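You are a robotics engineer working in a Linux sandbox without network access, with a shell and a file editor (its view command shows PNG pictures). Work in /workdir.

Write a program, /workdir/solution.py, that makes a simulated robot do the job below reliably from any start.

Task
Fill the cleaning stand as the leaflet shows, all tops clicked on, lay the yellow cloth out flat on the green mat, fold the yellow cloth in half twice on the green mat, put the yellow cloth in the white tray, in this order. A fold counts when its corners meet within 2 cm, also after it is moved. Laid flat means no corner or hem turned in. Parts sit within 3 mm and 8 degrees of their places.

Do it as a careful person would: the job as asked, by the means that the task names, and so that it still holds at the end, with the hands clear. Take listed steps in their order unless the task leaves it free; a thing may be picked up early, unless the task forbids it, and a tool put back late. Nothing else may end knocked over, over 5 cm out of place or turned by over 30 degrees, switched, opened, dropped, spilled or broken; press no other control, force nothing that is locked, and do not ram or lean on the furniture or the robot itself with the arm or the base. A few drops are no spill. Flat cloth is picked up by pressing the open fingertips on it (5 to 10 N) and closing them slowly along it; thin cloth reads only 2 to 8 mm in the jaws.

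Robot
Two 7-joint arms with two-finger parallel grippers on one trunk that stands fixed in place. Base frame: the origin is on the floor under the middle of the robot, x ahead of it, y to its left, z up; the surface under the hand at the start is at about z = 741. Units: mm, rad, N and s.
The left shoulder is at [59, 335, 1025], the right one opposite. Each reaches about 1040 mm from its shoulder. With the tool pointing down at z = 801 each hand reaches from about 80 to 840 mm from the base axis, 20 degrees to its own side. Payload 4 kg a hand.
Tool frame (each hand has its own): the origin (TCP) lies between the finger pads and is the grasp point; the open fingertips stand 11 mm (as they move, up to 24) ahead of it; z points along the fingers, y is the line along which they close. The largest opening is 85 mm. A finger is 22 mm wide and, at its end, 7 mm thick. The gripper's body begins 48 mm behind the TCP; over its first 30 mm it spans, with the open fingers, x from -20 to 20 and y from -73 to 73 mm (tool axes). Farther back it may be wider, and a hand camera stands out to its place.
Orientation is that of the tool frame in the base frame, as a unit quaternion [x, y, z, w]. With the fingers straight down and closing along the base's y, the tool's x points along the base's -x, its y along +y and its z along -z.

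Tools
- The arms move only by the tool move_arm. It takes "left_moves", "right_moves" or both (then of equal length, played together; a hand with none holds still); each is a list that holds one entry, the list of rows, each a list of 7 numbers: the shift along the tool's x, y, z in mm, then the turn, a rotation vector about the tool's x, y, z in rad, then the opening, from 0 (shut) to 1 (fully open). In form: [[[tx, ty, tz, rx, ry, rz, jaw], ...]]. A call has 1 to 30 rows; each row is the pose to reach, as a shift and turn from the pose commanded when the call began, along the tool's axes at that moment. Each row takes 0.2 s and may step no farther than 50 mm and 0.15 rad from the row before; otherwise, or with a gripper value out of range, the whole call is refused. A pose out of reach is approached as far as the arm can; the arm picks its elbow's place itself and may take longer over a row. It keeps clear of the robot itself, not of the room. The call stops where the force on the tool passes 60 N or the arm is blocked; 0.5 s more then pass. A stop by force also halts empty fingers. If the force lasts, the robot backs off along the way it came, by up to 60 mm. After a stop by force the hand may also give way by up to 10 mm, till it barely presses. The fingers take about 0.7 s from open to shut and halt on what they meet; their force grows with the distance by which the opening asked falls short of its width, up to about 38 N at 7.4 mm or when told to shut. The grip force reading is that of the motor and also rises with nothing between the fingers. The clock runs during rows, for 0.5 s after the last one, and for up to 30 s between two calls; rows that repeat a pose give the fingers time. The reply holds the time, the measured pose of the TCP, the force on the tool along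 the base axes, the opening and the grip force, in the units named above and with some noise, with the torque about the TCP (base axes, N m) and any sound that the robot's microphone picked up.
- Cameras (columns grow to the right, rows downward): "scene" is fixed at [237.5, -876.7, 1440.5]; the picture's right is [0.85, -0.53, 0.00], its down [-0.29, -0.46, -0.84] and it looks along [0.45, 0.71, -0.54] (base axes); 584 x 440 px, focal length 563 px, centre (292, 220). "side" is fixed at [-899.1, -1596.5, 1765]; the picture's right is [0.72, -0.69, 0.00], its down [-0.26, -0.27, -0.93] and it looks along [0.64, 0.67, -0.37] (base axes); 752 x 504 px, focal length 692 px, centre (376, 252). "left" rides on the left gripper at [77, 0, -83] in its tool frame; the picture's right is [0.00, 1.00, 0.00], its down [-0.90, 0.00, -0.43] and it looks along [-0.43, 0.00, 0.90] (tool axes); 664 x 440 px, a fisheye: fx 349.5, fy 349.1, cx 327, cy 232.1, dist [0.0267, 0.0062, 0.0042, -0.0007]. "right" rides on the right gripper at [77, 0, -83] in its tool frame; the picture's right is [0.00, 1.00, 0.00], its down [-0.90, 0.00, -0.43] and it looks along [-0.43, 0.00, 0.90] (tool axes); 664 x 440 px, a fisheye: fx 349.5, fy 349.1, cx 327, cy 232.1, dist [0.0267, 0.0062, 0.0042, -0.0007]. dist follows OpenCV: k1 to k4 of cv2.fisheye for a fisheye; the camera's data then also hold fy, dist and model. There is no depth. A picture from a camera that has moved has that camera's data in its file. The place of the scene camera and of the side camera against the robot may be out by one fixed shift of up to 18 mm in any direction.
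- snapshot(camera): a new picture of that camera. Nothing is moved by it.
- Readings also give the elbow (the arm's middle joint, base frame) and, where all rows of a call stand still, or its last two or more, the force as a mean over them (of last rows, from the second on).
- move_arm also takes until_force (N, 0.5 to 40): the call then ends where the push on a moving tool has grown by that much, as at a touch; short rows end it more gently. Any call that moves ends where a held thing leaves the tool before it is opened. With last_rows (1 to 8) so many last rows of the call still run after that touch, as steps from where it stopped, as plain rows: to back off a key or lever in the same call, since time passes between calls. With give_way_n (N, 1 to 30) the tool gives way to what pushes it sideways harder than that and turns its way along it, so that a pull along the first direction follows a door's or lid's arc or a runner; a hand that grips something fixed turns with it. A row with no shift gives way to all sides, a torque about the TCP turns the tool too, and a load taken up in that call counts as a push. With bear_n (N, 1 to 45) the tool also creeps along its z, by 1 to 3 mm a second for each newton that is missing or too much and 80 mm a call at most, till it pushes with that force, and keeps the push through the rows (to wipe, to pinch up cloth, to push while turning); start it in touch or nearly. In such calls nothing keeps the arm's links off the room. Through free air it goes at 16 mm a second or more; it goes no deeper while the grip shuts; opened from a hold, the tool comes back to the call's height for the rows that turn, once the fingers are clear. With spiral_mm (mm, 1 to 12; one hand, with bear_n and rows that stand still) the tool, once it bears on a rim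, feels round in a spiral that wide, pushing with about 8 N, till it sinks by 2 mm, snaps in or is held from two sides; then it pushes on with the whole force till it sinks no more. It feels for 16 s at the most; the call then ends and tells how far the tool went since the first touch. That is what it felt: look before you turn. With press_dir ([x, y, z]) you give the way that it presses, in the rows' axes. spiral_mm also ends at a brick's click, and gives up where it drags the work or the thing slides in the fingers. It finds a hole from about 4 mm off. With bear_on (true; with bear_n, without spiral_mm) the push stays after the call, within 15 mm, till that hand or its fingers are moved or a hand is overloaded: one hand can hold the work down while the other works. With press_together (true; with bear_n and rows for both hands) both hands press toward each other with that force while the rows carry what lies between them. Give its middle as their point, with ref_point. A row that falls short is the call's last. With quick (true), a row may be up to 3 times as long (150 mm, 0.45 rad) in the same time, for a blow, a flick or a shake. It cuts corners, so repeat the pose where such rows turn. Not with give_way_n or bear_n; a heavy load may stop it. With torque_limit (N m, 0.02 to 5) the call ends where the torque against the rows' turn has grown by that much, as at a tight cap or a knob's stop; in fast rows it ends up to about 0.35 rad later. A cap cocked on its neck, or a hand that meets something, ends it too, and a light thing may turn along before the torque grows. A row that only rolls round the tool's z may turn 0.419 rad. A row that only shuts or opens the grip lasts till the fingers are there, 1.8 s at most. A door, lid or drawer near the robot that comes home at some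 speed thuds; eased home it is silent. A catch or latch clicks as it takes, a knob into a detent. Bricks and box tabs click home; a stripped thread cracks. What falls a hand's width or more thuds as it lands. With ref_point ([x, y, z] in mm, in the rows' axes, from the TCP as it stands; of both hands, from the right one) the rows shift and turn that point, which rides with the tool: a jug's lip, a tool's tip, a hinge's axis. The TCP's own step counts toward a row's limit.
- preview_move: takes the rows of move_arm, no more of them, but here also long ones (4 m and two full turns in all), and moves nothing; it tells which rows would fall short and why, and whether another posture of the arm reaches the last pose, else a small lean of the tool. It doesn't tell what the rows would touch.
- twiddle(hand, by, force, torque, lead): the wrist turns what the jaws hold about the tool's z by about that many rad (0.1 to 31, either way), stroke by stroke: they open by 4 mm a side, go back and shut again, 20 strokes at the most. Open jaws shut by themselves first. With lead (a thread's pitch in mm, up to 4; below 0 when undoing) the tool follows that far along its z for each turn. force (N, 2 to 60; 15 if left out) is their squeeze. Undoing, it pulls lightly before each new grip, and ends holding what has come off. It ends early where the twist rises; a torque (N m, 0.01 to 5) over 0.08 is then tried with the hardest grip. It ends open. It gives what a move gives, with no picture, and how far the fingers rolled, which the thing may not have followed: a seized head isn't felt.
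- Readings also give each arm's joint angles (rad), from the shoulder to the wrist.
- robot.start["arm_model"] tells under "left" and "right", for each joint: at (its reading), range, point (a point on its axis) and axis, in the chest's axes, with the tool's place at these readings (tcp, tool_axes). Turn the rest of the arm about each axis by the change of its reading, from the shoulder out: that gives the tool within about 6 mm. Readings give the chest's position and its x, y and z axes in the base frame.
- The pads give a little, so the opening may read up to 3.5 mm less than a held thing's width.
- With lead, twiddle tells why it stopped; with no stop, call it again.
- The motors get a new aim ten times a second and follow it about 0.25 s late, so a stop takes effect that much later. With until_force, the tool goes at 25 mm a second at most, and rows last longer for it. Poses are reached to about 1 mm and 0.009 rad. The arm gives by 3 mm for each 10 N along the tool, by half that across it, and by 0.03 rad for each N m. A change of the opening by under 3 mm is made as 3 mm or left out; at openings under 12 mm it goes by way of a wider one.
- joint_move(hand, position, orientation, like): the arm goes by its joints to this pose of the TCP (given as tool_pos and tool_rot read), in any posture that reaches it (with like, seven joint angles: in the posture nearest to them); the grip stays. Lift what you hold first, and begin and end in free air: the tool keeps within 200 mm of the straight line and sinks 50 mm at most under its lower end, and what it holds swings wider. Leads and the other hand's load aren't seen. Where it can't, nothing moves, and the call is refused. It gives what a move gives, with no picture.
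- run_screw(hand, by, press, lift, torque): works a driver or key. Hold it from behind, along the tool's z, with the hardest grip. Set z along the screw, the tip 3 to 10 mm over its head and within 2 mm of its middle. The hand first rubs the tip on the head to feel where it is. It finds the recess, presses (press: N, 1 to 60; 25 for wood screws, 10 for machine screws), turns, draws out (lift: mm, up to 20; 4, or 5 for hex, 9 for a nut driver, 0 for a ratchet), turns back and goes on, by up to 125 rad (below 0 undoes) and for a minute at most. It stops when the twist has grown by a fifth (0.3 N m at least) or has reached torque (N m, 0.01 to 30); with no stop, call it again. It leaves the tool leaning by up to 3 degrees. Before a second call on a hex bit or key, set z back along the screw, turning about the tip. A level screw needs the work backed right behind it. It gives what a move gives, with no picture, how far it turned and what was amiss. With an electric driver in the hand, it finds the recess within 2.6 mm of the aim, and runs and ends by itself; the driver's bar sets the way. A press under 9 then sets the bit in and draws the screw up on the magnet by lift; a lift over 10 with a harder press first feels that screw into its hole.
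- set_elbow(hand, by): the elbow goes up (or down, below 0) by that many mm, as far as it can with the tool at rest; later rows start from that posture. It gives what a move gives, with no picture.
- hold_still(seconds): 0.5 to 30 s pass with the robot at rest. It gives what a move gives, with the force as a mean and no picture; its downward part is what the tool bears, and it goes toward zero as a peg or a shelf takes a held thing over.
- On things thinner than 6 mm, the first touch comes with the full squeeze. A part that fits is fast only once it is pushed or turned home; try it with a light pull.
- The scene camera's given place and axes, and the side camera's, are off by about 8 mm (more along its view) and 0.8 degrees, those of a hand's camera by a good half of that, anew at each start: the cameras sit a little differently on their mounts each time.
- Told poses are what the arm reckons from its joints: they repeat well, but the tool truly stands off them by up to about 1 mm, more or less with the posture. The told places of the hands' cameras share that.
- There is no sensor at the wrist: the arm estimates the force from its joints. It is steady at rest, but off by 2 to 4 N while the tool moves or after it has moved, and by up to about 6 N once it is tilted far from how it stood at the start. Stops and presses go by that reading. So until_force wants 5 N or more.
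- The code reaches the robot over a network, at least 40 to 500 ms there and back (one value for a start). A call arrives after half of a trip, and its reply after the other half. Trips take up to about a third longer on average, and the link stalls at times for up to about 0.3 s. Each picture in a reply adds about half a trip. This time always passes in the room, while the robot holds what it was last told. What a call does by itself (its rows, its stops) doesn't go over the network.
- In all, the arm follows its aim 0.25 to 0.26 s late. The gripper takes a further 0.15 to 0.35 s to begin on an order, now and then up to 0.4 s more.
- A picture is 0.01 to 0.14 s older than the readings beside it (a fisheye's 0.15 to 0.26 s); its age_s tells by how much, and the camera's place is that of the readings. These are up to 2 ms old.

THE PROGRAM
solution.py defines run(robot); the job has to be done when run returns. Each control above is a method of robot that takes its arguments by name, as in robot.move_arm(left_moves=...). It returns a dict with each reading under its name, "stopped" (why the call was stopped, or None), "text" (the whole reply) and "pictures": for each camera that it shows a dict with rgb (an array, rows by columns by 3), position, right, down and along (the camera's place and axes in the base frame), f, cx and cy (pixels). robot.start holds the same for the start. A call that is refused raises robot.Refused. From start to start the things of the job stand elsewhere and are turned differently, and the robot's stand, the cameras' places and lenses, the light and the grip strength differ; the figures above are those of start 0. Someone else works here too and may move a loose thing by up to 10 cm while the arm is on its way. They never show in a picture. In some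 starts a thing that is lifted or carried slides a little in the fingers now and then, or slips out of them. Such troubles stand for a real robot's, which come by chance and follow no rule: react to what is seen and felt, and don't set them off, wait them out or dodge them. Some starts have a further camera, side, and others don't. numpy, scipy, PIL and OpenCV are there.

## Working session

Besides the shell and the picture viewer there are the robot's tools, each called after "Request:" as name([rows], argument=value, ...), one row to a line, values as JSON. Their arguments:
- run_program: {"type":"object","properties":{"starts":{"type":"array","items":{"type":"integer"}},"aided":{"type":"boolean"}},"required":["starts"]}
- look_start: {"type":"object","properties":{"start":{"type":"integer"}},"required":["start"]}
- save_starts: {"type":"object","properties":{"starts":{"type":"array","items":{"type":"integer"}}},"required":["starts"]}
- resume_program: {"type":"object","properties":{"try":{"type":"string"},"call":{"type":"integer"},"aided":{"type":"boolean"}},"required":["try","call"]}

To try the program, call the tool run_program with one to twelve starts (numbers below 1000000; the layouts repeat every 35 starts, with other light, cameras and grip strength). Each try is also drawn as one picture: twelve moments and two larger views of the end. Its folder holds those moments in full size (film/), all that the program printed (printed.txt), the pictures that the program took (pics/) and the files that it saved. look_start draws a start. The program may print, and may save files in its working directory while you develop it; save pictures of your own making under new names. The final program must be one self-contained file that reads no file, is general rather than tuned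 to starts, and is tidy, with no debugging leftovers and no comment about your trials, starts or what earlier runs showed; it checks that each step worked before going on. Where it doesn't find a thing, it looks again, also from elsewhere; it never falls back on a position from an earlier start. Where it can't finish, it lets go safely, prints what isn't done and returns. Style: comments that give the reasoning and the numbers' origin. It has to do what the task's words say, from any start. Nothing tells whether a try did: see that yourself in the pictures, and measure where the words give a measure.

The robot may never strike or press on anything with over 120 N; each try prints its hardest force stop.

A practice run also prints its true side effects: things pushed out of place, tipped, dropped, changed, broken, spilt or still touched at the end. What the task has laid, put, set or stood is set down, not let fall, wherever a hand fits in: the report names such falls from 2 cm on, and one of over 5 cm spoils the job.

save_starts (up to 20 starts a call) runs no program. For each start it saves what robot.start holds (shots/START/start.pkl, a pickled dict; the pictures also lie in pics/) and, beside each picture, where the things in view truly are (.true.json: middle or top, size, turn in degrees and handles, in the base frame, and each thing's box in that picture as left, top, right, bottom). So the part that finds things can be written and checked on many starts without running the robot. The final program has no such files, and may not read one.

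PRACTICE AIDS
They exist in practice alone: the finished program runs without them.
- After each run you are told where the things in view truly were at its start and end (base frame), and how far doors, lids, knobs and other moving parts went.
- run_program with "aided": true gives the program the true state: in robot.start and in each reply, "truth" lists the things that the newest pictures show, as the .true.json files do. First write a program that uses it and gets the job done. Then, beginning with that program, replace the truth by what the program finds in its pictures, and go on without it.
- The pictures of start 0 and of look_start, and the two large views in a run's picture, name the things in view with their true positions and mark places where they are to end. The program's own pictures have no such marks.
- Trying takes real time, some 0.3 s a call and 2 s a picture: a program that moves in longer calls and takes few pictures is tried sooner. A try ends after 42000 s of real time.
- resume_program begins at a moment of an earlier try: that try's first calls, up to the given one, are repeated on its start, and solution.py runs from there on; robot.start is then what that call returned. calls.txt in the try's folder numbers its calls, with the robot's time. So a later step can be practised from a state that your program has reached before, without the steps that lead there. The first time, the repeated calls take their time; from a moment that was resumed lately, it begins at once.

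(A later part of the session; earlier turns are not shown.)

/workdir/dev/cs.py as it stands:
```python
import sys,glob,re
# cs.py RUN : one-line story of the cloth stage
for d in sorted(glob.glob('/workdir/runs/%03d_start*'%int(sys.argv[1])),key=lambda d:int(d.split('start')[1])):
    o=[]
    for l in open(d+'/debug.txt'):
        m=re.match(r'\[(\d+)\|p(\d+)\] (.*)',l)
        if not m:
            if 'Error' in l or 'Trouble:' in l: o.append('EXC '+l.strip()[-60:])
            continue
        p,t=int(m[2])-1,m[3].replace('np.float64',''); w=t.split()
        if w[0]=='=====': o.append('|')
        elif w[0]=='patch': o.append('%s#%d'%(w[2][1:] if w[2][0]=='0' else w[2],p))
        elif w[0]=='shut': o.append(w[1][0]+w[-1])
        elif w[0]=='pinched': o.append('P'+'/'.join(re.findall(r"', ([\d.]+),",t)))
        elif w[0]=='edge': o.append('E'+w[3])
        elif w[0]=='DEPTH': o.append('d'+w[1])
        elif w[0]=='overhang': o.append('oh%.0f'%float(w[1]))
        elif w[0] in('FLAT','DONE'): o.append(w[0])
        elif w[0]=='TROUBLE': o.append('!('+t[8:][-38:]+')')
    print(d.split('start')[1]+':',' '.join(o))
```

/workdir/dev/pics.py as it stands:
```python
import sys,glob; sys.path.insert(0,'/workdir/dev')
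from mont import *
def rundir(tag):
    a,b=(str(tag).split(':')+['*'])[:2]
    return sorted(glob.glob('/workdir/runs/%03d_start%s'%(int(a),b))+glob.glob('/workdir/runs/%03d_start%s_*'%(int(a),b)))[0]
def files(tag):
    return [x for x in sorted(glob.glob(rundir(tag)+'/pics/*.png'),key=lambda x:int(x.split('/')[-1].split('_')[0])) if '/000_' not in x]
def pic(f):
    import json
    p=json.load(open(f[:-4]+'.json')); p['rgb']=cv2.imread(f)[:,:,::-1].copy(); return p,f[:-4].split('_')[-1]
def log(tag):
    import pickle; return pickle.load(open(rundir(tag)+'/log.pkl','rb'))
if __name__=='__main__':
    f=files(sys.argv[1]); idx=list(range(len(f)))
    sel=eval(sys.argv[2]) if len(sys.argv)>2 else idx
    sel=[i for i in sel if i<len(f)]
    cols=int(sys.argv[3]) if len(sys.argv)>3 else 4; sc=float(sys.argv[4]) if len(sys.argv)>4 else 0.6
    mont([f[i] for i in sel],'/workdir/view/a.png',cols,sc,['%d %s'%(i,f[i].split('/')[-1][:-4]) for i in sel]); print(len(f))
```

```bash
cd /workdir; cat dev/src/80_folder.py dev/src/90_main.py dev/e8.py; python3 dev/cs.py 31
```

```text
# ---------------------------------------------------------------- spreading and folding

MARGIN = 14.0  # from the middle of a finger to the cloth's edge beside it: half its width and 3 mm


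class Folder:
    """Spreads, folds and puts away the cloth. Places are in the mat's axes."""

    def __init__(self, rig, mat):
        self.rig, self.mat, self.hands = rig, mat, ClothHands(rig, mat)
        self.place = np.array([-80.0, -370.0, 0.0])  # where to look first
        self.folds = None  # how often the cloth was folded since it lay flat
        self.closed_way = heading(-np.pi / 4)  # from its middle to the corner where both folds meet

    def look(self):
        park(self.rig, "left")
        patch = self.hands.see("right", self.place)
        self.place = patch.middle
        return patch

    def lay_abreast(self, end, way, hang, drag, half=0.0):
        """Lift the cloth with both hands until it hangs free, stretch it to twice `half` if it is
        held closer, and lay it out toward `way`; the left hand ends at `end`."""
        hands = self.hands
        middle, apart, yaw = hands.grips()
        hands.carry({hand: [(at_height(hands.tips(hand), max(90, middle[2])), hands.yaw(hand), 0)] for hand in HANDS})
        top = laying_path(end - max(half, apart) * LEFT, way, hang, drag)[0]
        hands.carry_abreast(list(zip(np.linspace(at_height(middle, top[2]), top, 5), np.linspace(yaw, 0, 5))), apart)
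        hands.widen(half)
        half = hands.grips()[1] if half > apart else apart
        print('abreast', half, *[self.rig.force(h) for h in HANDS]); CLOTH_(self.mat, 'hang') #DEV
        hands.carry_abreast([(place, 0) for place in laying_path(end - half * LEFT, way, hang, drag)[1:]], half, stride=25)
        self.place = at_height(end - half * LEFT - way * hang / 3, 0)

    def pluck(self, patch):
        """Take hold of a heap near its rim. A pinch pressed through several layers leaves a
        pucker that does not fall out, so the fingers first try for a pleat that stands up."""
        hands, poses = self.hands, []
        for angle in (2.0, 0.8, -0.4, 3.2, -1.6):
            rim = patch.outline[np.argmax(patch.outline @ heading(angle))]
            inward = patch.inward(rim)
            yaws = sorted(wrap(bearing(inward) + np.array([0, np.pi])), key=lambda yaw: abs(yaw + 0.3))
            with contextlib.suppress(Trouble):
                poses.append(hands.pinch_pose("right", rim + 30 * inward, yaws))
        for pos, rot in poses[:3]:
            hands.approach(patch, {"right": (pos, rot)}, 0)
            self.rig.go("right", pos + 12 * UP, rot, stride=12)
            if hands.shut_on("right"):
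                return
            hands.lift(["right"])
        hands.pinch(patch, {"right": poses[0] if poses else hands.pinch_pose("right", patch.middle, [0])}, 70)

    def take_corner(self, patch):
        """Hang the cloth up by any point, and end with a corner in the left hand, level with that."""
        hands = self.hands
        self.pluck(patch)
        hands.carry({"right": [(at_height(hands.tips("right"), 70), hands.yaw("right"), 0),
                               (at_height(patch.middle, 300), hands.yaw("right"), 0),
                               (at_height(self.mat.to_local([530, -130, 0]), 480), -np.pi / 2, 0)]})
        if not any(hands.take_lowest_corner() for _ in range(3)):
            raise Trouble("the fingers miss the hanging corner")
        middle, half, _ = hands.grips()
        angles = np.linspace(0.3, np.pi / 2, 5)
        hands.carry({hand: [(middle + side * (half - 8) * (np.sin(angle) * LEFT - np.cos(angle) * UP), yaw,
                             -SIDEWAYS * np.cos(angle) * (hand == "left"))
                            for angle, yaw in zip(angles, np.linspace(hands.yaw(hand), side * np.pi / 2, 5))]
                     for hand, side in SIDES.items()})

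    def shake_out(self, patch):
        """Laid out by a corner and any other point, the cloth lies doubled and shows a neighbouring
        corner. The right hand changes over to that, and laid out by those two it lies open."""
        hands, half = self.hands, 0
        self.take_corner(patch)
        for inset in (0, 0, 35, None):
            self.lay_abreast(np.array([45, 112, 45]), AHEAD, *((255, 75) if half else (235, 100)), half)
            hands.release(["right"])
            patch = hands.see("right", self.place - 40 * LEFT, whole=False)
            if patch.area > 0.68 * CLOTH ** 2 or inset is None:
                break
            held = at_height(hands.tips("left"), 0)
            corner = patch.next_corner(held)
            along = corner.edges[1]
            print('next', corner.tip, corner.flaw, norm(corner.tip - held), along @ unit(held - corner.tip)) #DEV
            # If the pinch caught two layers before, it now goes farther in, where only one is on top.
            grip = corner.tip + MARGIN * along + (6 + inset + PINCH / 2) * across(-along)
            hands.pinch(patch, {"right": hands.pinch_pose("right", grip, bearing(-along) + np.array([0, 0.3, 0.6, 0.9]))}, 70)
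            half = CLOTH / 2 - 22 if norm(corner.tip - held) < CLOTH else 0
        hands.release(["left"])

    def pinch_abreast(self, patch, left, right):
        yaw = bearing(left - right)
        self.hands.pinch(patch, {"right": self.hands.pinch_pose("right", right, [yaw - np.pi]),
                                 "left": self.hands.pinch_pose("left", left, [yaw])})

    def lay_flat(self, patch, left, right):
        """Take the near edge by its corners, and lay the cloth on the mat from the far side."""
        hands, along = self.hands, unit(right - left)
        inside = (8 + PINCH / 2) * across(along)
        self.pinch_abreast(patch, left + MARGIN * along + inside, right - MARGIN * along + inside)
        self.lay_abreast(np.array([-90, 125, 16]), -AHEAD, 255, 70)
        middle, half, _ = hands.grips()
        hands.carry_abreast([(at_height(middle, 3) + 9 * AHEAD, 0)], half, stride=5)
        # Pressing lightly, the hands pull the cloth taut and open while moving on, so
        # that the outer fingers draw out what they had gathered.
        moves = [(0, 0, 0)] * 4 + [(run, 0, 0) for run in np.linspace(4, 24, 6)]
        moves += [(24 + 0.7 * jaw, 0, jaw) for jaw in (*np.linspace(8, PINCH + 8, 13), PINCH + 8, PINCH + 8)]
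        hands.slide({hand: 0.08 * side * LEFT - AHEAD for hand, side in SIDES.items()}, moves, bear_n=6)

    def smooth(self, patch):
        """Draw out the ripple that stays in the middle of the near edge."""
        middle, way, _, _ = patch.box()
        edge = (patch.outline[np.abs((patch.outline - middle) @ across(way)) < 30] @ way).max()
        pose = self.hands.pinch_pose("right", middle + (edge - middle @ way - 2) * way, [bearing(-way)])
        self.hands.approach(patch, {"right": pose}, 190)
        self.hands.touch("right", *pose)
        self.hands.slide({"right": way}, [(run, 0, PINCH) for run in (0, 0, 0, 3, 6, 9, 12, 15, 15)], bear_n=6)

    def turn_over(self, patch):
        """Bring the far edge of a nearly flat cloth to the near side."""
        middle, way, length, width = patch.box()
        line = middle + (length / 2 - 70) * way
        left, right = (line - side * (width / 2 - MARGIN - 6) * across(way) for side in SIDES.values())
        self.pinch_abreast(patch, left, right)
        self.lay_abreast(np.array([10, 112, 45]), AHEAD, 210, 90)
        self.hands.release(HANDS)

    def spread(self, patch):
        """One step toward a flat cloth."""
        left, right = patch.four_corners()[:2]
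        if max(left.flaw, right.flaw) < 1 and 0.93 * CLOTH < norm(left.point - right.point) < 1.05 * CLOTH:
            self.lay_flat(patch, left.point, right.point)
        elif patch.area > 0.68 * CLOTH ** 2:
            self.turn_over(patch)
        else:
            self.shake_out(patch)

    def fold_once(self, patch):
        """Lifted by its middle line, the cloth hangs in two equal halves, and is laid down so."""
        near_left, near_right, far_right, far_left = (corner.point for corner in patch.four_corners())
        left, right = (near_left + far_left) / 2, (near_right + far_right) / 2
        along = unit(right - left)
        self.pinch_abreast(patch, left + MARGIN * along, right - MARGIN * along)
        self.lay_abreast(np.array([-42, 134, 8]), AHEAD, (CLOTH - PINCH) / 2, 70)
        # The fold stands between the fingers; as they open, the rear ones tip it over.
        self.hands.slide(dict.fromkeys(HANDS, AHEAD),
                         [(2, 0, 20), (6, 0, 40), (14, 0, 60), (24, 0, 60), (34, 2, 60), (44, 10, 60), (48, 30, 60)])

    def fold_again(self, patch):
        """The left hand takes the strip's right end by its middle and lays it on the left end."""
        hands, depth = self.hands, 40
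        depth = [30, 40, 50][int(self.rig.state['time_s'] * 10) % 3]; print('DEPTH', depth) #DEV
        near_left, near_right, far_right, far_left = (corner.point for corner in patch.four_corners())
        start, end = (near_right + far_right) / 2, (near_left + far_left) / 2
        way, radius = unit(end - start), norm(end - start) / 2 - depth
        park(self.rig, "right")
        hands.pinch_edge(patch, "left", start, way, depth, 1.5, 10)
        # On the way the fingers roll to point back, so that the pinched end springs open forward.
        arc = [hands.reaching("left", (start + end) / 2 - radius * np.cos(angle) * way + (6 + 0.85 * radius * np.sin(angle)) * UP,
                              tool_rot(self.mat.yaw + bearing(way) - np.pi / 2, -0.3 * max(angle - 1, 0) * self.mat.rot @ way))
               for angle in np.linspace(0.2, 3.05, 13)]
        self.rig.travel({"left": arc}, stride=15)
        self.rig.look('left'); CLOTH_(self.mat, 'arc', False) #DEV
        hands.slide({"left": way}, [(0, 0, jaw) for jaw in (10, 20, 30, 40, 40, 40, 40, 40)]
                    + [(run, max(run - 30, 0) / 3, 40) for run in np.linspace(6, 60, 10)])
        self.place, self.closed_way = end - CLOTH / 4 * way, unit(across(-way) - way)
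        # The end keeps some of the pinch's curl until it is patted down.
        self.rig.jaws["left"] = 0
        for corner in (near_left, far_left):
            pos, rot = hands.pinch_pose("left", corner + 16 * (unit(end - corner) - way), [0])
            self.rig.go("left", pos + 80 * UP, rot)
            hands.touch("left", pos, rot)
            self.rig.go("left", pos + 60 * UP, rot, within=10)
        hands.lift(["left"])

    def put_away(self, patch, centre, yaw):
        """Hung up, the folded cloth would fall open. So it is towed, lying, by the corner
        where all its layers are joined, and enters the tray over one of its corners."""
        hands, corner = self.hands, patch.farthest(self.closed_way)
        way, last_way = unit(corner.point - patch.middle), heading(yaw - np.pi / 4)
        hands.pinch_edge(patch, "right", corner.point, -way, 32, 4)
        path = towing_path(hands.tips("right"), way, centre + 75 * last_way, last_way)
        heights = [TRAY_RIM + 17] * (len(path) - 1) + [TRAY_RIM]
        route = [(at_height(place, z), bearing(across(own)), 0) for (place, own), z in zip(path, heights)]
        self.place, self.closed_way = centre, last_way
        for part in (route[:4], route[4:7], route[7:10], route[10:]): hands.carry({"right": part}, stride=15); self.rig.look('right'); CLOTH_(self.mat, 'tow %s %.1f' % (hands.tips('right').round(), self.rig.opening('right')), False) #DEV
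        route = route[-1:] #DEV
        hands.carry({"right": route}, stride=15)
        hands.release(["right"], 30)

    def step(self):
        """Look at the cloth and do what comes next; tells whether all is done."""
        patch = self.look()
        on_mat = patch.overhang(np.zeros(3), 0, self.mat.half) < 5
        if self.folds == 2 and patch.is_folded(2):
            tray = self.find_tray()
            print('overhang', patch.overhang(*tray, TRAY / 2)) #DEV
            if patch.overhang(*tray, TRAY / 2) < 5:
                return True
            self.put_away(patch, *tray)
        elif self.folds == 1 and patch.is_folded(1) and on_mat:
            self.fold_again(patch)
            self.folds = 2
        elif self.folds is None and patch.is_folded(0) and patch.creases() > 200:
            self.smooth(patch)
            self.folds = 0
        elif patch.is_folded(0) and on_mat:
            print('FLAT', patch.creases()) #DEV
            self.fold_once(patch)
            self.folds = 1
        else:
            self.folds = None
            self.spread(patch)
        return False

    def find_tray(self):
        views = [self.rig.look_at("right", self.mat.to_base([200, -320, 0]), 380, pitched(self.mat.yaw + yaw, 0.75), 0.36)
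                 for yaw in (-0.5, 0.3)]
        return search_tray(views, self.mat)


# ---------------------------------------------------------------- the whole job

def find_mat(rig):
    """Find the mat, and calibrate both hand cameras on it from several sides."""
    bench_z = 741.0  # as given; the fit finds the true height
    park(rig, "right")
    mat = rough_mat([rig.look_at("left", np.array([600, 0, bench_z]), 420, pitched(-0.6, 0.3))], bench_z)
    views = []
    for hand, side in (("left", 1), ("right", -1)):
        for distance, yaw, lean in ((370, -2.2, 0.2), (290, -1.2, 0.35), (390, 0, 0.1), (250, 0, 0.4), (330, 1.2, 0.1)):
            target = mat.centre + [-40, 50 * side, 0]
            out = rig.arms[hand].outward(target)
            views.append(rig.look_at(hand, target, distance, tool_rot(out + side * yaw, lean * heading(out))))
            mat = rough_mat(views, bench_z) if len(views) > 2 else mat
        park(rig, hand)
    mat, rig.mounts = calibrate(views, mat)
    rig.wall_y = min(mat.to_base([x, WALL, 0])[1] for x in (-450, -150))
    # The left hand does the fine work: close views of one edge pin its camera down at that range.
    edge = mat.to_base([-mat.half, 0, 0])
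    for yaw in (2.0, 0.0, -2.0):
        rig.swing_to("left", edge + 170 * UP, tool_rot(rig.arms["left"].outward(edge) + yaw))
        rig.go("left", edge + 65 * UP)
        views.append(rig.look("left"))
        rig.go("left", edge + 170 * UP, within=10)
    mat, rig.mounts = calibrate(views, mat)
    print('mat', mat.centre, np.degrees(mat.yaw), mat.half * 2, *[m * [1, 1, 1, 57, 57, 57, 100] for m in rig.mounts.values()], np.median(abs(calibrate.fit.fun))); SAVE(mat, rig.mounts) #DEV
    return mat


def main(robot):
    rig=Rig(robot); mat=find_mat(rig); F=Folder(rig,mat)
    for k in range(11):
        try:
            print('=====',k,F.folds,rig.state['time_s'])
            if F.step(): print('DONE',k); return
        except Trouble as t:
            print('TROUBLE',t); F.hands.let_go()
1: | .26#14 r2.3 l2.0 .53#25 P2.3 .56#29 P5.9 .29#33 P5.6 .22#37 | .25#38 r2.0 l2.0 .46#48 P2.3 .60#52 !(a hand stays 37 mm short of its aim) | .63#53 r0.0 r2.3 l2.0 .50#65 P2.3 .48#69 P2.0 .35#73 P2.6 .20#77 | .22#78 r1.7 l2.0 .43#90 P4.3 .28#94 P5.0 .20#98 P2.3 .27#102 | .31#103 r1.7 l2.0 .46#113 P2.3 .78#117 | .80#118 P7.9/2.3 | .92#126 .92#127 P2.3/2.3 | .74#133 P9.2/8.2 | .95#141 .95#142 P2.3/2.3 | .91#150 P2.3/2.3 | .75#156 P6.9/2.3
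2: | .28#14 r8.4 l2.0 .45#26 P2.0 .92#30 | .93#31 P2.3/3.5 | .98#39 FLAT P2.3/2.3 | .51#47 d50 E6.7 | .26#52 oh511 E4.9 | .25#61 oh9 !(the cloth is out of reach) | .25#64 oh7 !(the cloth is out of reach) | .25#67 oh7 !(the cloth is out of reach) | .25#70 oh7 !(the cloth is out of reach) | .25#73 oh7 !(the cloth is out of reach) | .25#76 oh7 !(the cloth is out of reach)
3: | .25#14 r2.4 l2.0 .47#25 P2.0 .84#29 | .97#30 P2.4/2.4 | .99#38 FLAT P2.4/2.4 | .51#46 d30 E8.0 | .27#51 oh381 E4.3 | .26#60 oh-15 DONE
5: | .23#14 r2.4 l1.9 .49#26 P4.8 .40#30 P3.2 .22#34 P4.0 .27#38 | .33#39 r0.0 r1.6 l1.9 .43#53 P1.9 .70#57 | .75#58 P2.4/6.4 | .89#66 .89#67 P2.4/2.4 | .74#73 P2.4/2.4 | .98#81 .99#82 FLAT P2.4/2.4 | .51#90 d40 E3.2 !(eft elbow would come too near the wall) EXC n_path>.Trouble: the left elbow would come too near the wall EXC n_path>.Trouble: the left elbow would come too near the wall
10: | .23#14 r2.0 l2.0 .43#24 P2.0 .64#28 !(a hand stays 37 mm short of its aim) | .67#29 r0.0 r2.0 l2.0 .40#43 P2.0 .54#47 P2.3 .33#51 P2.0 .25#55 | .27#56 r2.0 l7.9 .41#66 P2.3 .73#70 | .80#71 P2.3/2.3 | .88#79 P2.9/4.0 | .80#87 P2.9/4.0 | .68#93 P2.3/2.9 | .90#101 P2.3/2.9 | .92#109 P2.3/2.3 | .66#115 P2.0/2.3 | .89#123 P0.7/7.6
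11: | .23#14 r2.5 l2.1 .47#25 P2.5 .83#29 | .97#30 P2.5/3.2 | .99#38 FLAT P2.5/2.5 | .51#46 d30 E2.9 | .30#51 r0.0 r0.0 r1.5 l3.2 .20#68 P2.5 .22#72 P4.4 .22#76 P3.6 .31#80 | .35#81 r2.9 l1.5 .30#94 P2.5 .23#98 P4.4 .26#102 P9.1 .26#106 | .31#107 r2.1 !(commanded pose is now the measured one) | .16#113 .19#114 r3.2 l2.1 .43#126 P2.9 .75#130 | .77#131 P2.5/2.9 | .91#139 P2.5/4.0 | .91#147 P2.5/3.2
17: | .29#14 r2.1 l2.1 .45#24 P2.1 .91#28 | .92#29 P2.3/5.2 | .97#37 P3.6/2.3 | .74#43 P2.3/3.1 | .99#51 FLAT P2.3/2.3 | .50#59 d30 E2.1 | .31#64 r0.0 r0.0 r2.9 l3.1 .21#81 P3.1 .20#85 P6.0 .16#89 P0.5 !(commanded pose is now the measured one) | .24#92 r7.5 l2.9 !(commanded pose is now the measured one) | .18#101 r2.9 l3.6 .22#114 P2.1 .27#118 P7.3 .23#122 P3.6 .25#126 | .29#127 r2.3 l2.1 .42#137 P2.1 .39#141 P2.9 .29#145 P1.3 .30#149 | .33#150 r2.1 l2.1 .51#161 P2.9 .61#165 P6.0 .35#169 P2.3 .35#173
21: | .23#14 r2.8 l2.0 .24#26 P7.2 .29#30 P3.2 .74#34 | .75#35 P8.8/2.4 | .98#43 FLAT P2.4/2.4 | .50#51 d50 E3.2 !(eft elbow would come too near the wall) EXC n_path>.Trouble: the left elbow would come too near the wall EXC n_path>.Trouble: the left elbow would come too near the wall
24: | .29#14 r1.1 l1.9 .47#24 P3.4 .37#28 P3.4 .26#32 P2.3 .25#36 | .27#37 r1.9 l1.9 .52#48 P2.3 .68#52 !(a hand stays 45 mm short of its aim) | .69#53 P8.0/2.7 | .98#61 FLAT P2.3/2.3 | .51#69 d50 E3.4 !(eft elbow would come too near the wall) EXC n_path>.Trouble: the left elbow would come too near the wall EXC n_path>.Trouble: the left elbow would come too near the wall
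25: | .27#14 r2.3 l2.0 .46#24 P3.2 .35#28 P3.2 .24#32 P4.9 .20#36 | .23#37 r2.0 l2.0 .44#48 P2.3 .59#52 !(a hand stays 23 mm short of its aim) | .62#53 r3.2 l2.0 .32#66 P2.3 .66#70 !(a hand stays 40 mm short of its aim) | .69#71 P2.9/2.9 | .91#79 P2.9/2.9 | .86#87 P8.4/3.2 | .67#93 P7.5/6.4 | .90#101 P8.1/7.2 | .71#107 P2.3/2.3 | .95#115 P2.3/2.3 | .95#123 P2.3/2.9
```

```bash
cd /workdir; cat dev/src/00_head.py dev/src/05_gripper.py dev/src/20_arm.py
```

```text
"""Fill the cleaning stand, then spread, fold and put away the yellow cloth."""
import contextlib
import itertools

import cv2
import numpy as np
from scipy import ndimage
from scipy.optimize import least_squares
from scipy.spatial.transform import Rotation

HANDS = ("left", "right")
UP = np.array([0.0, 0.0, 1.0])
FULL_OPENING = 85.0


class Trouble(Exception):
    """A step did not go as planned; whoever catches this looks again and retries."""


# ---------------------------------------------------------------- geometry

def norm(v):
    return float(np.linalg.norm(v))


def unit(v):
    v = np.asarray(v, float)
    return v / np.maximum(np.linalg.norm(v, axis=-1, keepdims=True), 1e-9)


def wrap(angle):
    return (angle + np.pi) % (2 * np.pi) - np.pi


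def heading(angle):
    return np.array([np.cos(angle), np.sin(angle), 0.0])


def bearing(v):
    return float(np.arctan2(v[1], v[0]))


def at_height(p, z):
    return np.array([p[0], p[1], z], float)


def turn(rotvec):
    return cv2.Rodrigues(np.asarray(rotvec, float))[0]


def rotvec_of(rot):
    return Rotation.from_matrix(rot).as_rotvec()


def swing(a, b):
    """Rotation vector of the shortest turn that takes unit vector a to b."""
    axis = np.cross(a, b)
    return unit(axis) * np.arctan2(norm(axis), np.dot(a, b))


def tool_rot(yaw, lean=(0.0, 0.0, 0.0)):
    """Fingers down with the camera's side toward `yaw`, then tipped so that the
    fingers point toward the level vector `lean` by its length in rad."""
    x = heading(yaw)
    return turn(np.cross(lean, UP)) @ np.column_stack([x, np.cross(x, UP), -UP])


def pitched(yaw, pitch):
    """The tool tipped about the line along which it closes; above 0 the camera rises."""
    return tool_rot(yaw, pitch * heading(yaw))


def yaw_and_lean(rot):
    """The inverse of tool_rot."""
    tip = swing(-UP, rot[:, 2])
    return bearing(turn(-tip) @ rot[:, 0]), np.cross(UP, tip)



# ---------------------------------------------------------------- the gripper's shape

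HAND_CAMERA = np.array([77.0, 0.0, -83.0])


def tip_ahead(opening):
    """How far the fingertips stand ahead of the TCP. The fingers swing on 57 mm links,
    which gives the stated 24 mm when nearly shut and 11 mm when wide open."""
    return 24 - 57.15 + np.sqrt(57.15 ** 2 - (opening / 2 - 5.8) ** 2)


def finger_boxes(opening):
    """Boxes (lowest and highest corner, tool axes) round both pads, knuckles and links."""
    half, tip = opening / 2, tip_ahead(opening)
    one = np.array([[[-11, half, tip - 40], [11, half + 12, tip]],
                    [[-14, half, tip - 62], [14, half + 31, tip - 37]],
                    [[-20, 10, -100], [20, 62 + 0.3 * half, tip - 55]]])
    return np.vstack([one, np.sort(one * [1, -1, 1], axis=1)])


# The rest of the hand, measured with the other hand's camera: its body and wrist, the box
# on its back, the camera, and the module above the camera.
HAND_BOXES = np.array([[[-40, -40, -200], [40, 40, -95]], [[-48, -48, -330], [48, 48, -200]],
                       [[-55, -22, -120], [-30, 22, -84]], [[20, -17, -114], [98, 17, -82]],
                       [[30, -48, -168], [80, 48, -140]], [[-20, -35, -100], [20, 35, -48]]], float)


def box_corners(boxes):
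    return np.array([list(itertools.product(*box.T)) for box in boxes])


def gap_to_boxes(points, boxes):
    """The least distance from any of the points to any of the boxes; below 0 inside."""
    beyond = np.maximum(boxes[:, 0] - points[:, None], points[:, None] - boxes[:, 1])
    gaps = np.linalg.norm(np.maximum(beyond, 0), axis=2) + np.minimum(beyond.max(axis=2), 0)
    return float(gaps.min(initial=np.inf))

# ---------------------------------------------------------------- arms

class Arm:
    """Kinematics of one arm, from robot.start["arm_model"]."""

    def __init__(self, start, hand):
        model = start["arm_model"][hand]
        origin, axes = np.array(start["chest position"]), np.array(start["chest axes"])
        self.zero = np.array(model["at"])
        self.limits = np.array(model["range"])
        self.points = origin + np.array(model["point"]) @ axes
        self.axes = unit(np.array(model["axis"]) @ axes)
        self.tcp = origin + np.array(model["tcp"]) @ axes
        self.tool = Rotation.from_matrix((np.array(model["tool_axes"]) @ axes).T).as_matrix()
        self.shoulder, elbow, wrist = self.points[[1, 3, 5]]
        self.span = norm(elbow - self.shoulder) + norm(wrist - elbow)
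        self.hand_length = norm(self.tcp - wrist)

    def forward(self, joints):
        """TCP, tool axes, and a point on and the direction of every joint's axis."""
        rot, shift, points, axes = np.eye(3), np.zeros(3), [], []
        for point, axis, angle in zip(self.points, self.axes, joints - self.zero):
            points.append(rot @ point + shift)
            axes.append(rot @ axis)
            step = turn(axis * angle)
            shift, rot = shift + rot @ (point - step @ point), rot @ step
        return rot @ self.tcp + shift, rot @ self.tool, np.array(points), np.array(axes)

    def follow(self, joints, pos, rot, elbow_y=None, rounds=3):
        """Joint angles at a nearby pose, by least joint motion as the robot picks them;
        with elbow_y, the one posture that has the elbow at that y."""
        for _ in range(rounds):
            tcp, tool, points, axes = self.forward(joints)
            jacobian = np.vstack([np.cross(axes, tcp - points).T / 1000, axes.T])
            error = np.r_[(pos - tcp) / 1000, cv2.Rodrigues(rot @ tool.T)[0].ravel()]
            if elbow_y is not None:
                sway = np.cross(axes, points[3] - points)[:, 1] * (np.arange(7) < 3) / 1000
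                jacobian = np.vstack([jacobian, sway])
                error = np.r_[error, np.clip(elbow_y - points[3, 1], -20, 20) / 1000]
            damped = jacobian @ jacobian.T + 1e-5 * np.eye(len(error))
            step = jacobian.T @ np.linalg.solve(damped, error)
            joints = joints + step * min(1.0, 0.5 / max(np.abs(step).max(), 1e-9))
        return joints

    def posture(self, pos, rot, elbow_y):
        """Joint angles for any pose, elbow up: followed from a plain posture with the fingers down."""
        joints = np.array([0.0, 0.6, 0.0, 1.3, 0.0, 1.24, 0.0])
        plain = self.forward(joints)[:2]
        for share in np.linspace(0, 1, 20):
            joints = self.follow(joints, *self.between(plain, (pos, rot), share), elbow_y)
        return joints

    def give(self, joints, force):
        """How far a force on the TCP bends the arm. These joint stiffnesses (N mm per rad)
        match the stated 3 mm for 10 N, and show that it bends outward as well as up."""
        tcp, _, points, axes = self.forward(joints)
        levers = np.cross(axes, tcp - points)
        return levers.T @ (levers @ force / np.repeat([1.8e6, 5e5], [4, 3]))

    def wrist(self, pos, rot):
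        return pos - self.hand_length * rot[:, 2]

    def spare_reach(self, pos, rot):
        """How much farther from the shoulder the wrist could be."""
        return self.span - norm(self.wrist(pos, rot) - self.shoulder)

    def within_reach(self, pos, rot):
        """The position, drawn in toward the shoulder at the same height if it is too far."""
        pos = np.array(pos, float)
        for _ in range(4):
            pos += heading(self.outward(self.wrist(pos, rot))) * min(self.spare_reach(pos, rot) - 20, 0)
        return pos

    def outward(self, pos):
        return bearing(pos - self.shoulder)

    def between(self, start, end, share):
        """The pose that share of the way from one pose to another. The wrist's stop lies
        where the camera faces the shoulder, so the yaw always goes round the other way."""
        numbers = []
        for pos, rot in (start, end):
            yaw, lean = yaw_and_lean(rot)
            numbers.append(np.r_[pos, self.outward(pos) + wrap(yaw - self.outward(pos)), lean])
        mixed = numbers[0] + share * (numbers[1] - numbers[0])
        return mixed[:3], tool_rot(mixed[3], mixed[4:])


class Rig:
    """The robot, moved by poses in the base frame."""

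    def __init__(self, robot):
        self.robot = robot
        self.state = robot.start
        self.arms = {hand: Arm(robot.start, hand) for hand in HANDS}
        self.jaws = {hand: FULL_OPENING for hand in HANDS}
        self.mounts = {hand: np.zeros(7) for hand in HANDS}
        self.clicks = 0
        self.wall_y = 400.0  # beside the left elbow; on the safe side until the mat is found

    def pos(self, hand):
        return np.array(self.state[hand + "_tool_pos"], float)

    def rot(self, hand):
        return Rotation.from_quat(self.state[hand + "_tool_rot"]).as_matrix()

    def pose(self, hand):
        return self.pos(hand), self.rot(hand)

    def joints(self, hand):
        return np.array(self.state[hand + "_joint angles"], float)

    def opening(self, hand):
        return self.state[hand + "_opening"]

    def force(self, hand):
        return np.array(self.state[hand + "_contact_force"], float)

    def look(self, hand):
        picture = self.robot.snapshot(camera=hand)["pictures"][hand]
        return View(picture, hand, self.pose(hand), self.opening(hand), self.mounts[hand])

    def steps(self, routes, stride):
        """Cut routes (hand: list of poses, played together) into rows of at most
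        `stride` mm and 0.13 rad, which leaves room under the limit of 0.15 rad."""
        rows = {hand: [] for hand in routes}
        here = {hand: self.pose(hand) for hand in routes}
        for leg in zip(*routes.values()):
            count = 1
            for hand, goal in zip(routes, leg):
                probe = [self.arms[hand].between(here[hand], goal, s)[1] for s in np.linspace(0, 1, 5)]
                angle = 4 * max(norm(rotvec_of(a.T @ b)) for a, b in zip(probe, probe[1:]))
                count = max(count, int(np.ceil(max(norm(goal[0] - here[hand][0]) / stride, angle / 0.13))))
            for hand, goal in zip(routes, leg):
                rows[hand] += [self.arms[hand].between(here[hand], goal, (k + 1) / count) for k in range(count)]
                here[hand] = goal
        return rows

    def send(self, rows, **options):
        """One move_arm call; rows are (shift, turn, opening in mm) in the tool's axes."""
        moves = {hand + "_moves": [[[*map(float, shift), *map(float, spin), float(np.clip(jaw / FULL_OPENING, 0, 1))]
                                    for shift, spin, jaw in own]] for hand, own in rows.items()}
        try:
            self.state = self.robot.move_arm(**moves, **options)
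        except self.robot.Refused as refusal:
            raise Trouble(f"a move was refused: {refusal}") from None
        for hand, own in rows.items():
            self.jaws[hand] = own[-1][2]
        self.clicks += any(word in str(self.state.get("heard")) for word in ("snap", "click"))
        return self.state["stopped"]

    def play(self, routes, stride=45.0, jaw=None, **options):
        """Run routes; returns why the robot stopped early, or None. Two resting rows end
        them, because pictures lag the readings and the arm takes that long to settle."""
        poses = {hand: own + own[-1:] * 2 for hand, own in self.steps(routes, stride).items()}
        if not self.spares_wall(poses.get("left", [])):
            raise Trouble("the left elbow would come too near the wall")
        while any(poses.values()):
            rows = {}
            for hand, own in poses.items():
                pos, rot = self.pose(hand)
                opening = self.jaws[hand] if jaw is None else jaw
                rows[hand] = [((p - pos) @ rot, rotvec_of(rot.T @ r), opening) for p, r in own[:30]]
            # A rotation vector flips over at half a turn, so a call ends before that.
            count = min(next((k for k, row in enumerate(own) if norm(row[1]) > 2.9), len(own))
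                        for own in rows.values())
            stopped = self.send({hand: own[:max(count, 1)] for hand, own in rows.items()}, **options)
            if stopped:
                return stopped
            poses = {hand: own[max(count, 1):] for hand, own in poses.items()}
        return None

    def travel(self, routes, within=3.0, **options):
        """Run routes through free air, and make sure that the hands arrive."""
        for _ in range(3):
            if stopped := self.play(routes, **options):
                raise Trouble(stopped)
            routes = {hand: own[-1:] for hand, own in routes.items()}
            miss = max(norm(self.pos(hand) - own[0][0]) for hand, own in routes.items())
            if miss < within:
                return
        if miss > max(within, 3):
            raise Trouble(f"a hand stays {miss:.0f} mm short of its aim")

    def go(self, hand, pos, rot=None, **options):
        self.travel({hand: [(np.asarray(pos, float), self.rot(hand) if rot is None else rot)]}, **options)

    def feel(self, hand, pos, rot=None, force=6.0, stride=4.0):
        """Move slowly until the push has grown by `force`; tells whether it did."""
        goal = (np.asarray(pos, float), self.rot(hand) if rot is None else rot)
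        return bool(self.play({hand: [goal]}, stride, until_force=force))

    def fingers(self, hands, openings, **options):
        """Stand still and step the fingers through openings (mm), one a row."""
        still = np.zeros(3)
        return self.send({hand: [(still, still, jaw) for jaw in openings] for hand in hands}, **options)

    def press(self, hand, force, floor):
        """Push down harder and harder, till there is a click, that force is reached or the
        TCP has sunk to the height `floor`; then ease off. The arm is a spring, so the aim
        goes on against the way that it bends or has strayed, which keeps the push straight."""
        clicks, start, jaw = self.clicks, self.pos(hand), self.jaws[hand]
        sunk = still = np.zeros(3)
        for _ in range(14):
            missing = force - self.force(hand)[2]
            if self.clicks > clicks or missing < 2 or self.pos(hand)[2] < floor:
                break
            bend = self.arms[hand].give(self.joints(hand), min(2 * missing, 16) * UP)
            step = -(bend + at_height(self.pos(hand) - start, 0)) @ self.rot(hand)
            stopped = self.send({hand: [(step * share, still, jaw) for share in (0.5, 1, 1, 1)]})
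            sunk = still if stopped else sunk + step  # a stop takes the aim back by itself
            print('press', self.pos(hand) - UP * floor, self.force(hand), self.state.get('heard'), self.opening(hand), (stopped or '')[:70]) #DEV
            if stopped:
                break
        self.send({hand: [(-sunk * share, still, jaw) for share in (0.25, 0.5, 0.75, 1, 1)]})

    def sound_posture(self, hand, pos, rot):
        """Joint angles with the elbow between shoulder and wrist, and well off the wall."""
        arm = self.arms[hand]
        midway = (arm.shoulder[1] + arm.wrist(pos, rot)[1]) / 2
        return arm.posture(pos, rot, np.clip(self.wall_y - 250, midway - 130, midway - 20))

    def can_work_at(self, hand, pos, rot):
        """Whether a pose is in reach, off the joints' stops, and with the wrist not so
        straight that small moves would swing the arm about."""
        arm = self.arms[hand]
        if arm.spare_reach(pos, rot) < 10 or abs(wrap(yaw_and_lean(rot)[0] - arm.outward(pos))) > 2.6:
            return False
        joints = self.sound_posture(hand, pos, rot)
        inside = (joints > arm.limits[:, 0] + 0.2) & (joints < arm.limits[:, 1] - [0.2, 0.2, 0.2, 0.15, 0.5, 0.08, 0.2])
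        return inside.all() and joints[5] > 0.35 and norm(arm.forward(joints)[0] - pos) < 2

    def swing_to(self, hand, pos, rot, halvings=2):
        """Go by the joints, high in the air, into a sound posture; rows let the elbow drift.
        Where the robot finds no way, it goes in shorter stages."""
        like = self.sound_posture(hand, self.arms[hand].within_reach(pos, rot), rot)
        pos, rot = self.arms[hand].forward(like)[:2]
        try:
            self.state = self.robot.joint_move(hand=hand, position=pos.tolist(), like=like.tolist(),
                                               orientation=Rotation.from_matrix(rot).as_quat().tolist())
        except self.robot.Refused:
            if halvings == 0:
                return self.go(hand, pos, rot, within=10)
            self.swing_to(hand, *self.arms[hand].between(self.pose(hand), (pos, rot), 0.5), halvings - 1)
            return self.swing_to(hand, pos, rot, halvings - 1)
        if self.state["stopped"]:
            raise Trouble(self.state["stopped"])
        self.fingers([hand], [self.jaws[hand]])  # time to settle

    def look_at(self, hand, target, distance, rot, slant=0.2):
        """A picture with the target that far away, in the part clear of the fingers;
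        a slant of 0.48 would put it in the middle."""
        self.jaws[hand] = FULL_OPENING
        self.swing_to(hand, target - rot @ (distance * unit([-slant, 0, 1]) + HAND_CAMERA), rot)
        return self.look(hand)

    def spares_wall(self, poses, margin=0.0):
        """Whether the left elbow would stay off the wall through these rows."""
        arm, joints = self.arms["left"], self.joints("left")
        limit = max(self.wall_y - 95 - margin, arm.forward(joints)[2][3, 1] + 5)  # the elbow's shell is 65 mm thick
        for pos, rot in poses:
            joints = arm.follow(joints, pos, rot)
            if arm.forward(joints)[2][3, 1] > limit:
                return False
        return True
```

```bash
cd /workdir; cat dev/logwrap.py dev/mp.py dev/t_shade.py dev/res.sh dev/build.sh dev/crop.py; ls runs | tail -15
```

```text
# ---- dev logging wrapper
import pickle as _pk, time as _tm, traceback as _tb
class _Log:
    def __init__(s,robot):
        s._r=robot; s.start=robot.start; s.Refused=robot.Refused; s.log=[('start',{},s._strip(robot.start))]; s.truth={}; s._tr(robot.start)
    def _tr(s,r):
        t=r.get('truth')
        if t:
            for x in (t['things'] if isinstance(t,dict) else t): s.truth[x['name']]=x
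    def _strip(s,r):
        r=dict(r); r['pictures']={c:{k:v for k,v in p.items() if k!='rgb'} for c,p in (r.get('pictures') or {}).items()}; return r
    def __getattr__(s,n):
        f=getattr(s._r,n)
        def call(**kw):
            t=_tm.time()
            try: r=f(**kw)
            except s.Refused as e:
                s.log.append((n,kw,{'refused':str(e)})); raise
            q=s._strip(r); q['real']=_tm.time()-t; s.log.append((n,kw,q)); s._tr(r); return r
        return call
_print=print
_L=[None]
def print(*a):
    with open('debug.txt','a') as f: _print('[%d|p%d]'%(len(_L[0].log)-1,sum(x[0]=='snapshot' for x in _L[0].log)) if _L[0] else '',*a,file=f)
    _last[:]=a
_last=[]
np.set_printoptions(precision=2,suppress=True,linewidth=200)
def run(robot):
    L=_Log(robot); _L[0]=L; t=_tm.time()
    try: main(L)
    except Exception: print(_tb.format_exc()); _print(_tb.format_exc()[-120:]); _last[:]=[]
    finally:
        _pk.dump(L.log,open('log.pkl','wb')); _print('real %.0f s;'%(_tm.time()-t),' '.join(map(str,_last))[:200])
_N=dict(zip([SPRAY,BULB,GLUE,TUBE,BRUSH,SPRAY_CAP,NOZZLE,DROPPER_CAP,SWAB_CAP],['screen spray bottle','dust blower bulb','glue remover bottle','swab tube','lens brush','spray cap','blower nozzle','dropper cap','swab cap']))
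def TRUE(shape):
    t=_L[0].truth.get(_N[shape]); return t and (t['centre'],t['tilt'])
def ERR(p):
    t=_L[0].truth.get(_N[p.shape] if isinstance(p,Part) else 'cleaning stand')
    if not t: return ''
    if isinstance(p,Part): return 'ERR %s tilt %.0f/%d'%(np.round(p.middle-t['centre'],1),np.degrees(np.arccos(np.clip(p.axis[2],-1,1))),t['tilt'])
    return 'ERR %s yaw %.1f'%(np.round(p.top-UP*15-t['centre'],1),np.degrees(wrap(p.yaw-np.radians(t['yaw']))))
def SAVE(mat,mo):
    _pk.dump((np.r_[mat.centre,mat.yaw,2*mat.half],mo),open('cal.pkl','wb')); print('true mat',_L[0].truth.get('green mat'))
def BAD(p):
    t=_L[0].truth.get(_N[p.shape])
    if not t: return False
    ax=UP if t['tilt']<45 else heading(np.radians(t['yaw'])) if t['tilt']<135 else -UP
    return norm(p.middle-t['centre'])>4.5 or p.axis@ax<0.9
def CLOTH_(mat,label='',snap=True):
    if snap: _L[0].snapshot(camera='scene')
    t=_L[0].truth.get('yellow cloth')
    if not t: return None
    c=mat.to_local(np.array(t['own_corners'])); print('CLOTH',label,np.round(c).astype(int).tolist(),t.get('lies_open'),'t',[x[2]['time_s'] for x in _L[0].log if 'time_s' in x[2]][-1]); return c
import sys; sys.path.insert(0,'/workdir/dev')
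from pics import *
# mp.py cols scale RUN:START,i,j,k ...
F=[];N=[]
for a in sys.argv[3:]:
    t,*ix=a.split(','); f=files(t)
    for i in map(int,ix):
        if i<len(f): F.append(f[i]); N.append('%s %d'%(t,i%len(f)))
mont(F,'/workdir/view/a.png',int(sys.argv[1]),float(sys.argv[2]),N)
from t_cal import *
T=[]
for a in sys.argv[1:]:
    tag,*ix=a.split(','); R=load(tag)
    for i in ix:
        V=R.view(int(i)); P=Patch(V,R.mat)
        px=V.project(R.mat.to_base(P.grid+1.5*UP))
        sh=cv2.morphologyEx(cv2.GaussianBlur(sample(np.log(V.value+0.05),px),(0,0),1.5),cv2.MORPH_BLACKHAT,disc(7))
        ins=ndimage.distance_transform_edt(P.mask)>17
        print(tag,i,[int(((sh>t)&ins).sum()) for t in (.05,.08,.12,.16)])
        c=(P.middle-P.grid[0,0]).astype(int); im=np.dstack([np.clip(sh*1500,0,255)]*3).astype(np.uint8); im[...,0]=np.where(ins,im[...,0],90)
        rgb=sample(V.rgb,px)[...,::-1]
        cut=lambda im:cv2.resize(np.pad(im,((200,200),(200,200),(0,0)))[c[1]+20:c[1]+380,c[0]+20:c[0]+380],(200,200),interpolation=cv2.INTER_AREA)
        T.append(np.vstack([cut(rgb),cut(im)]))
cv2.imwrite('/workdir/view/a.png',np.hstack(T))
#!/bin/bash
# res.sh RUN:START exp.py : build with that run's calibration embedded
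cd /workdir; python3 - "$1" > dev/_res.py <<'P'
import sys,pickle; sys.path.insert(0,'dev')
from pics import *
t=sys.argv[1]; s=log(t)[0][2]; m,mo=pickle.load(open(rundir(t)+'/cal.pkl','rb'))
print('''
def setup(robot):
    robot.start=dict(robot.start); robot.start['arm_model']=%r; robot.log[0][2]['arm_model']=robot.start['arm_model']
    rig=Rig(robot); mat=Mat(*%r); rig.mounts={h:np.array(v) for h,v in %r.items()}
    rig.wall_y = min(mat.to_base([x, WALL, 0])[1] for x in (-450, -150)); SAVE(mat,rig.mounts)
    for h in HANDS: rig.jaws[h]=0 if rig.opening(h)<12 else rig.opening(h)
    return rig,mat
'''%(s['arm_model'],m.tolist(),{h:v.tolist() for h,v in mo.items()}))
P
dev/build.sh dev/_res.py "${@:2}"
#!/bin/bash
# usage: build.sh [experiment.py]  (no arg: final)
cd /workdir
if [ -z "$1" ]; then cat dev/src/*.py | grep -v '#DEV' > solution.py
else cat dev/src/*.py | sed 's/^def run(robot)/def final_run(robot)/' > solution.py; cat dev/logwrap.py "$@" >> solution.py; fi
cat dev/src/*.py > dev/sol.py
python3 -m py_compile solution.py
import sys; sys.path.insert(0,'/workdir/dev')
from pics import *
# crop.py H RUN:START,i,x0,y0,x1,y1 ...
H=int(sys.argv[1]); T=[]
for a in sys.argv[2:]:
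    t,i,*b=a.split(','); x0,y0,x1,y1=map(int,b); im=cv2.imread(files(t)[int(i)])[y0:y1,x0:x1]
    T.append(cv2.resize(im,(int(H*im.shape[1]/im.shape[0]),H),interpolation=cv2.INTER_CUBIC))
cv2.imwrite('/workdir/view/a.png',np.hstack(T))
026_start0
027_start0
028_start0
029_start0
030_start0
031_start1
031_start10
031_start11
031_start17
031_start2
031_start21
031_start24
031_start25
031_start3
031_start5
```

```bash
cd /workdir; python3 dev/mp.py 4 0.5 31:1,25,29,48,52 31:10,24,28,43,47 31:24,24,28,48,52 31:25,24,28,48,52
```

```text
(no output)
```

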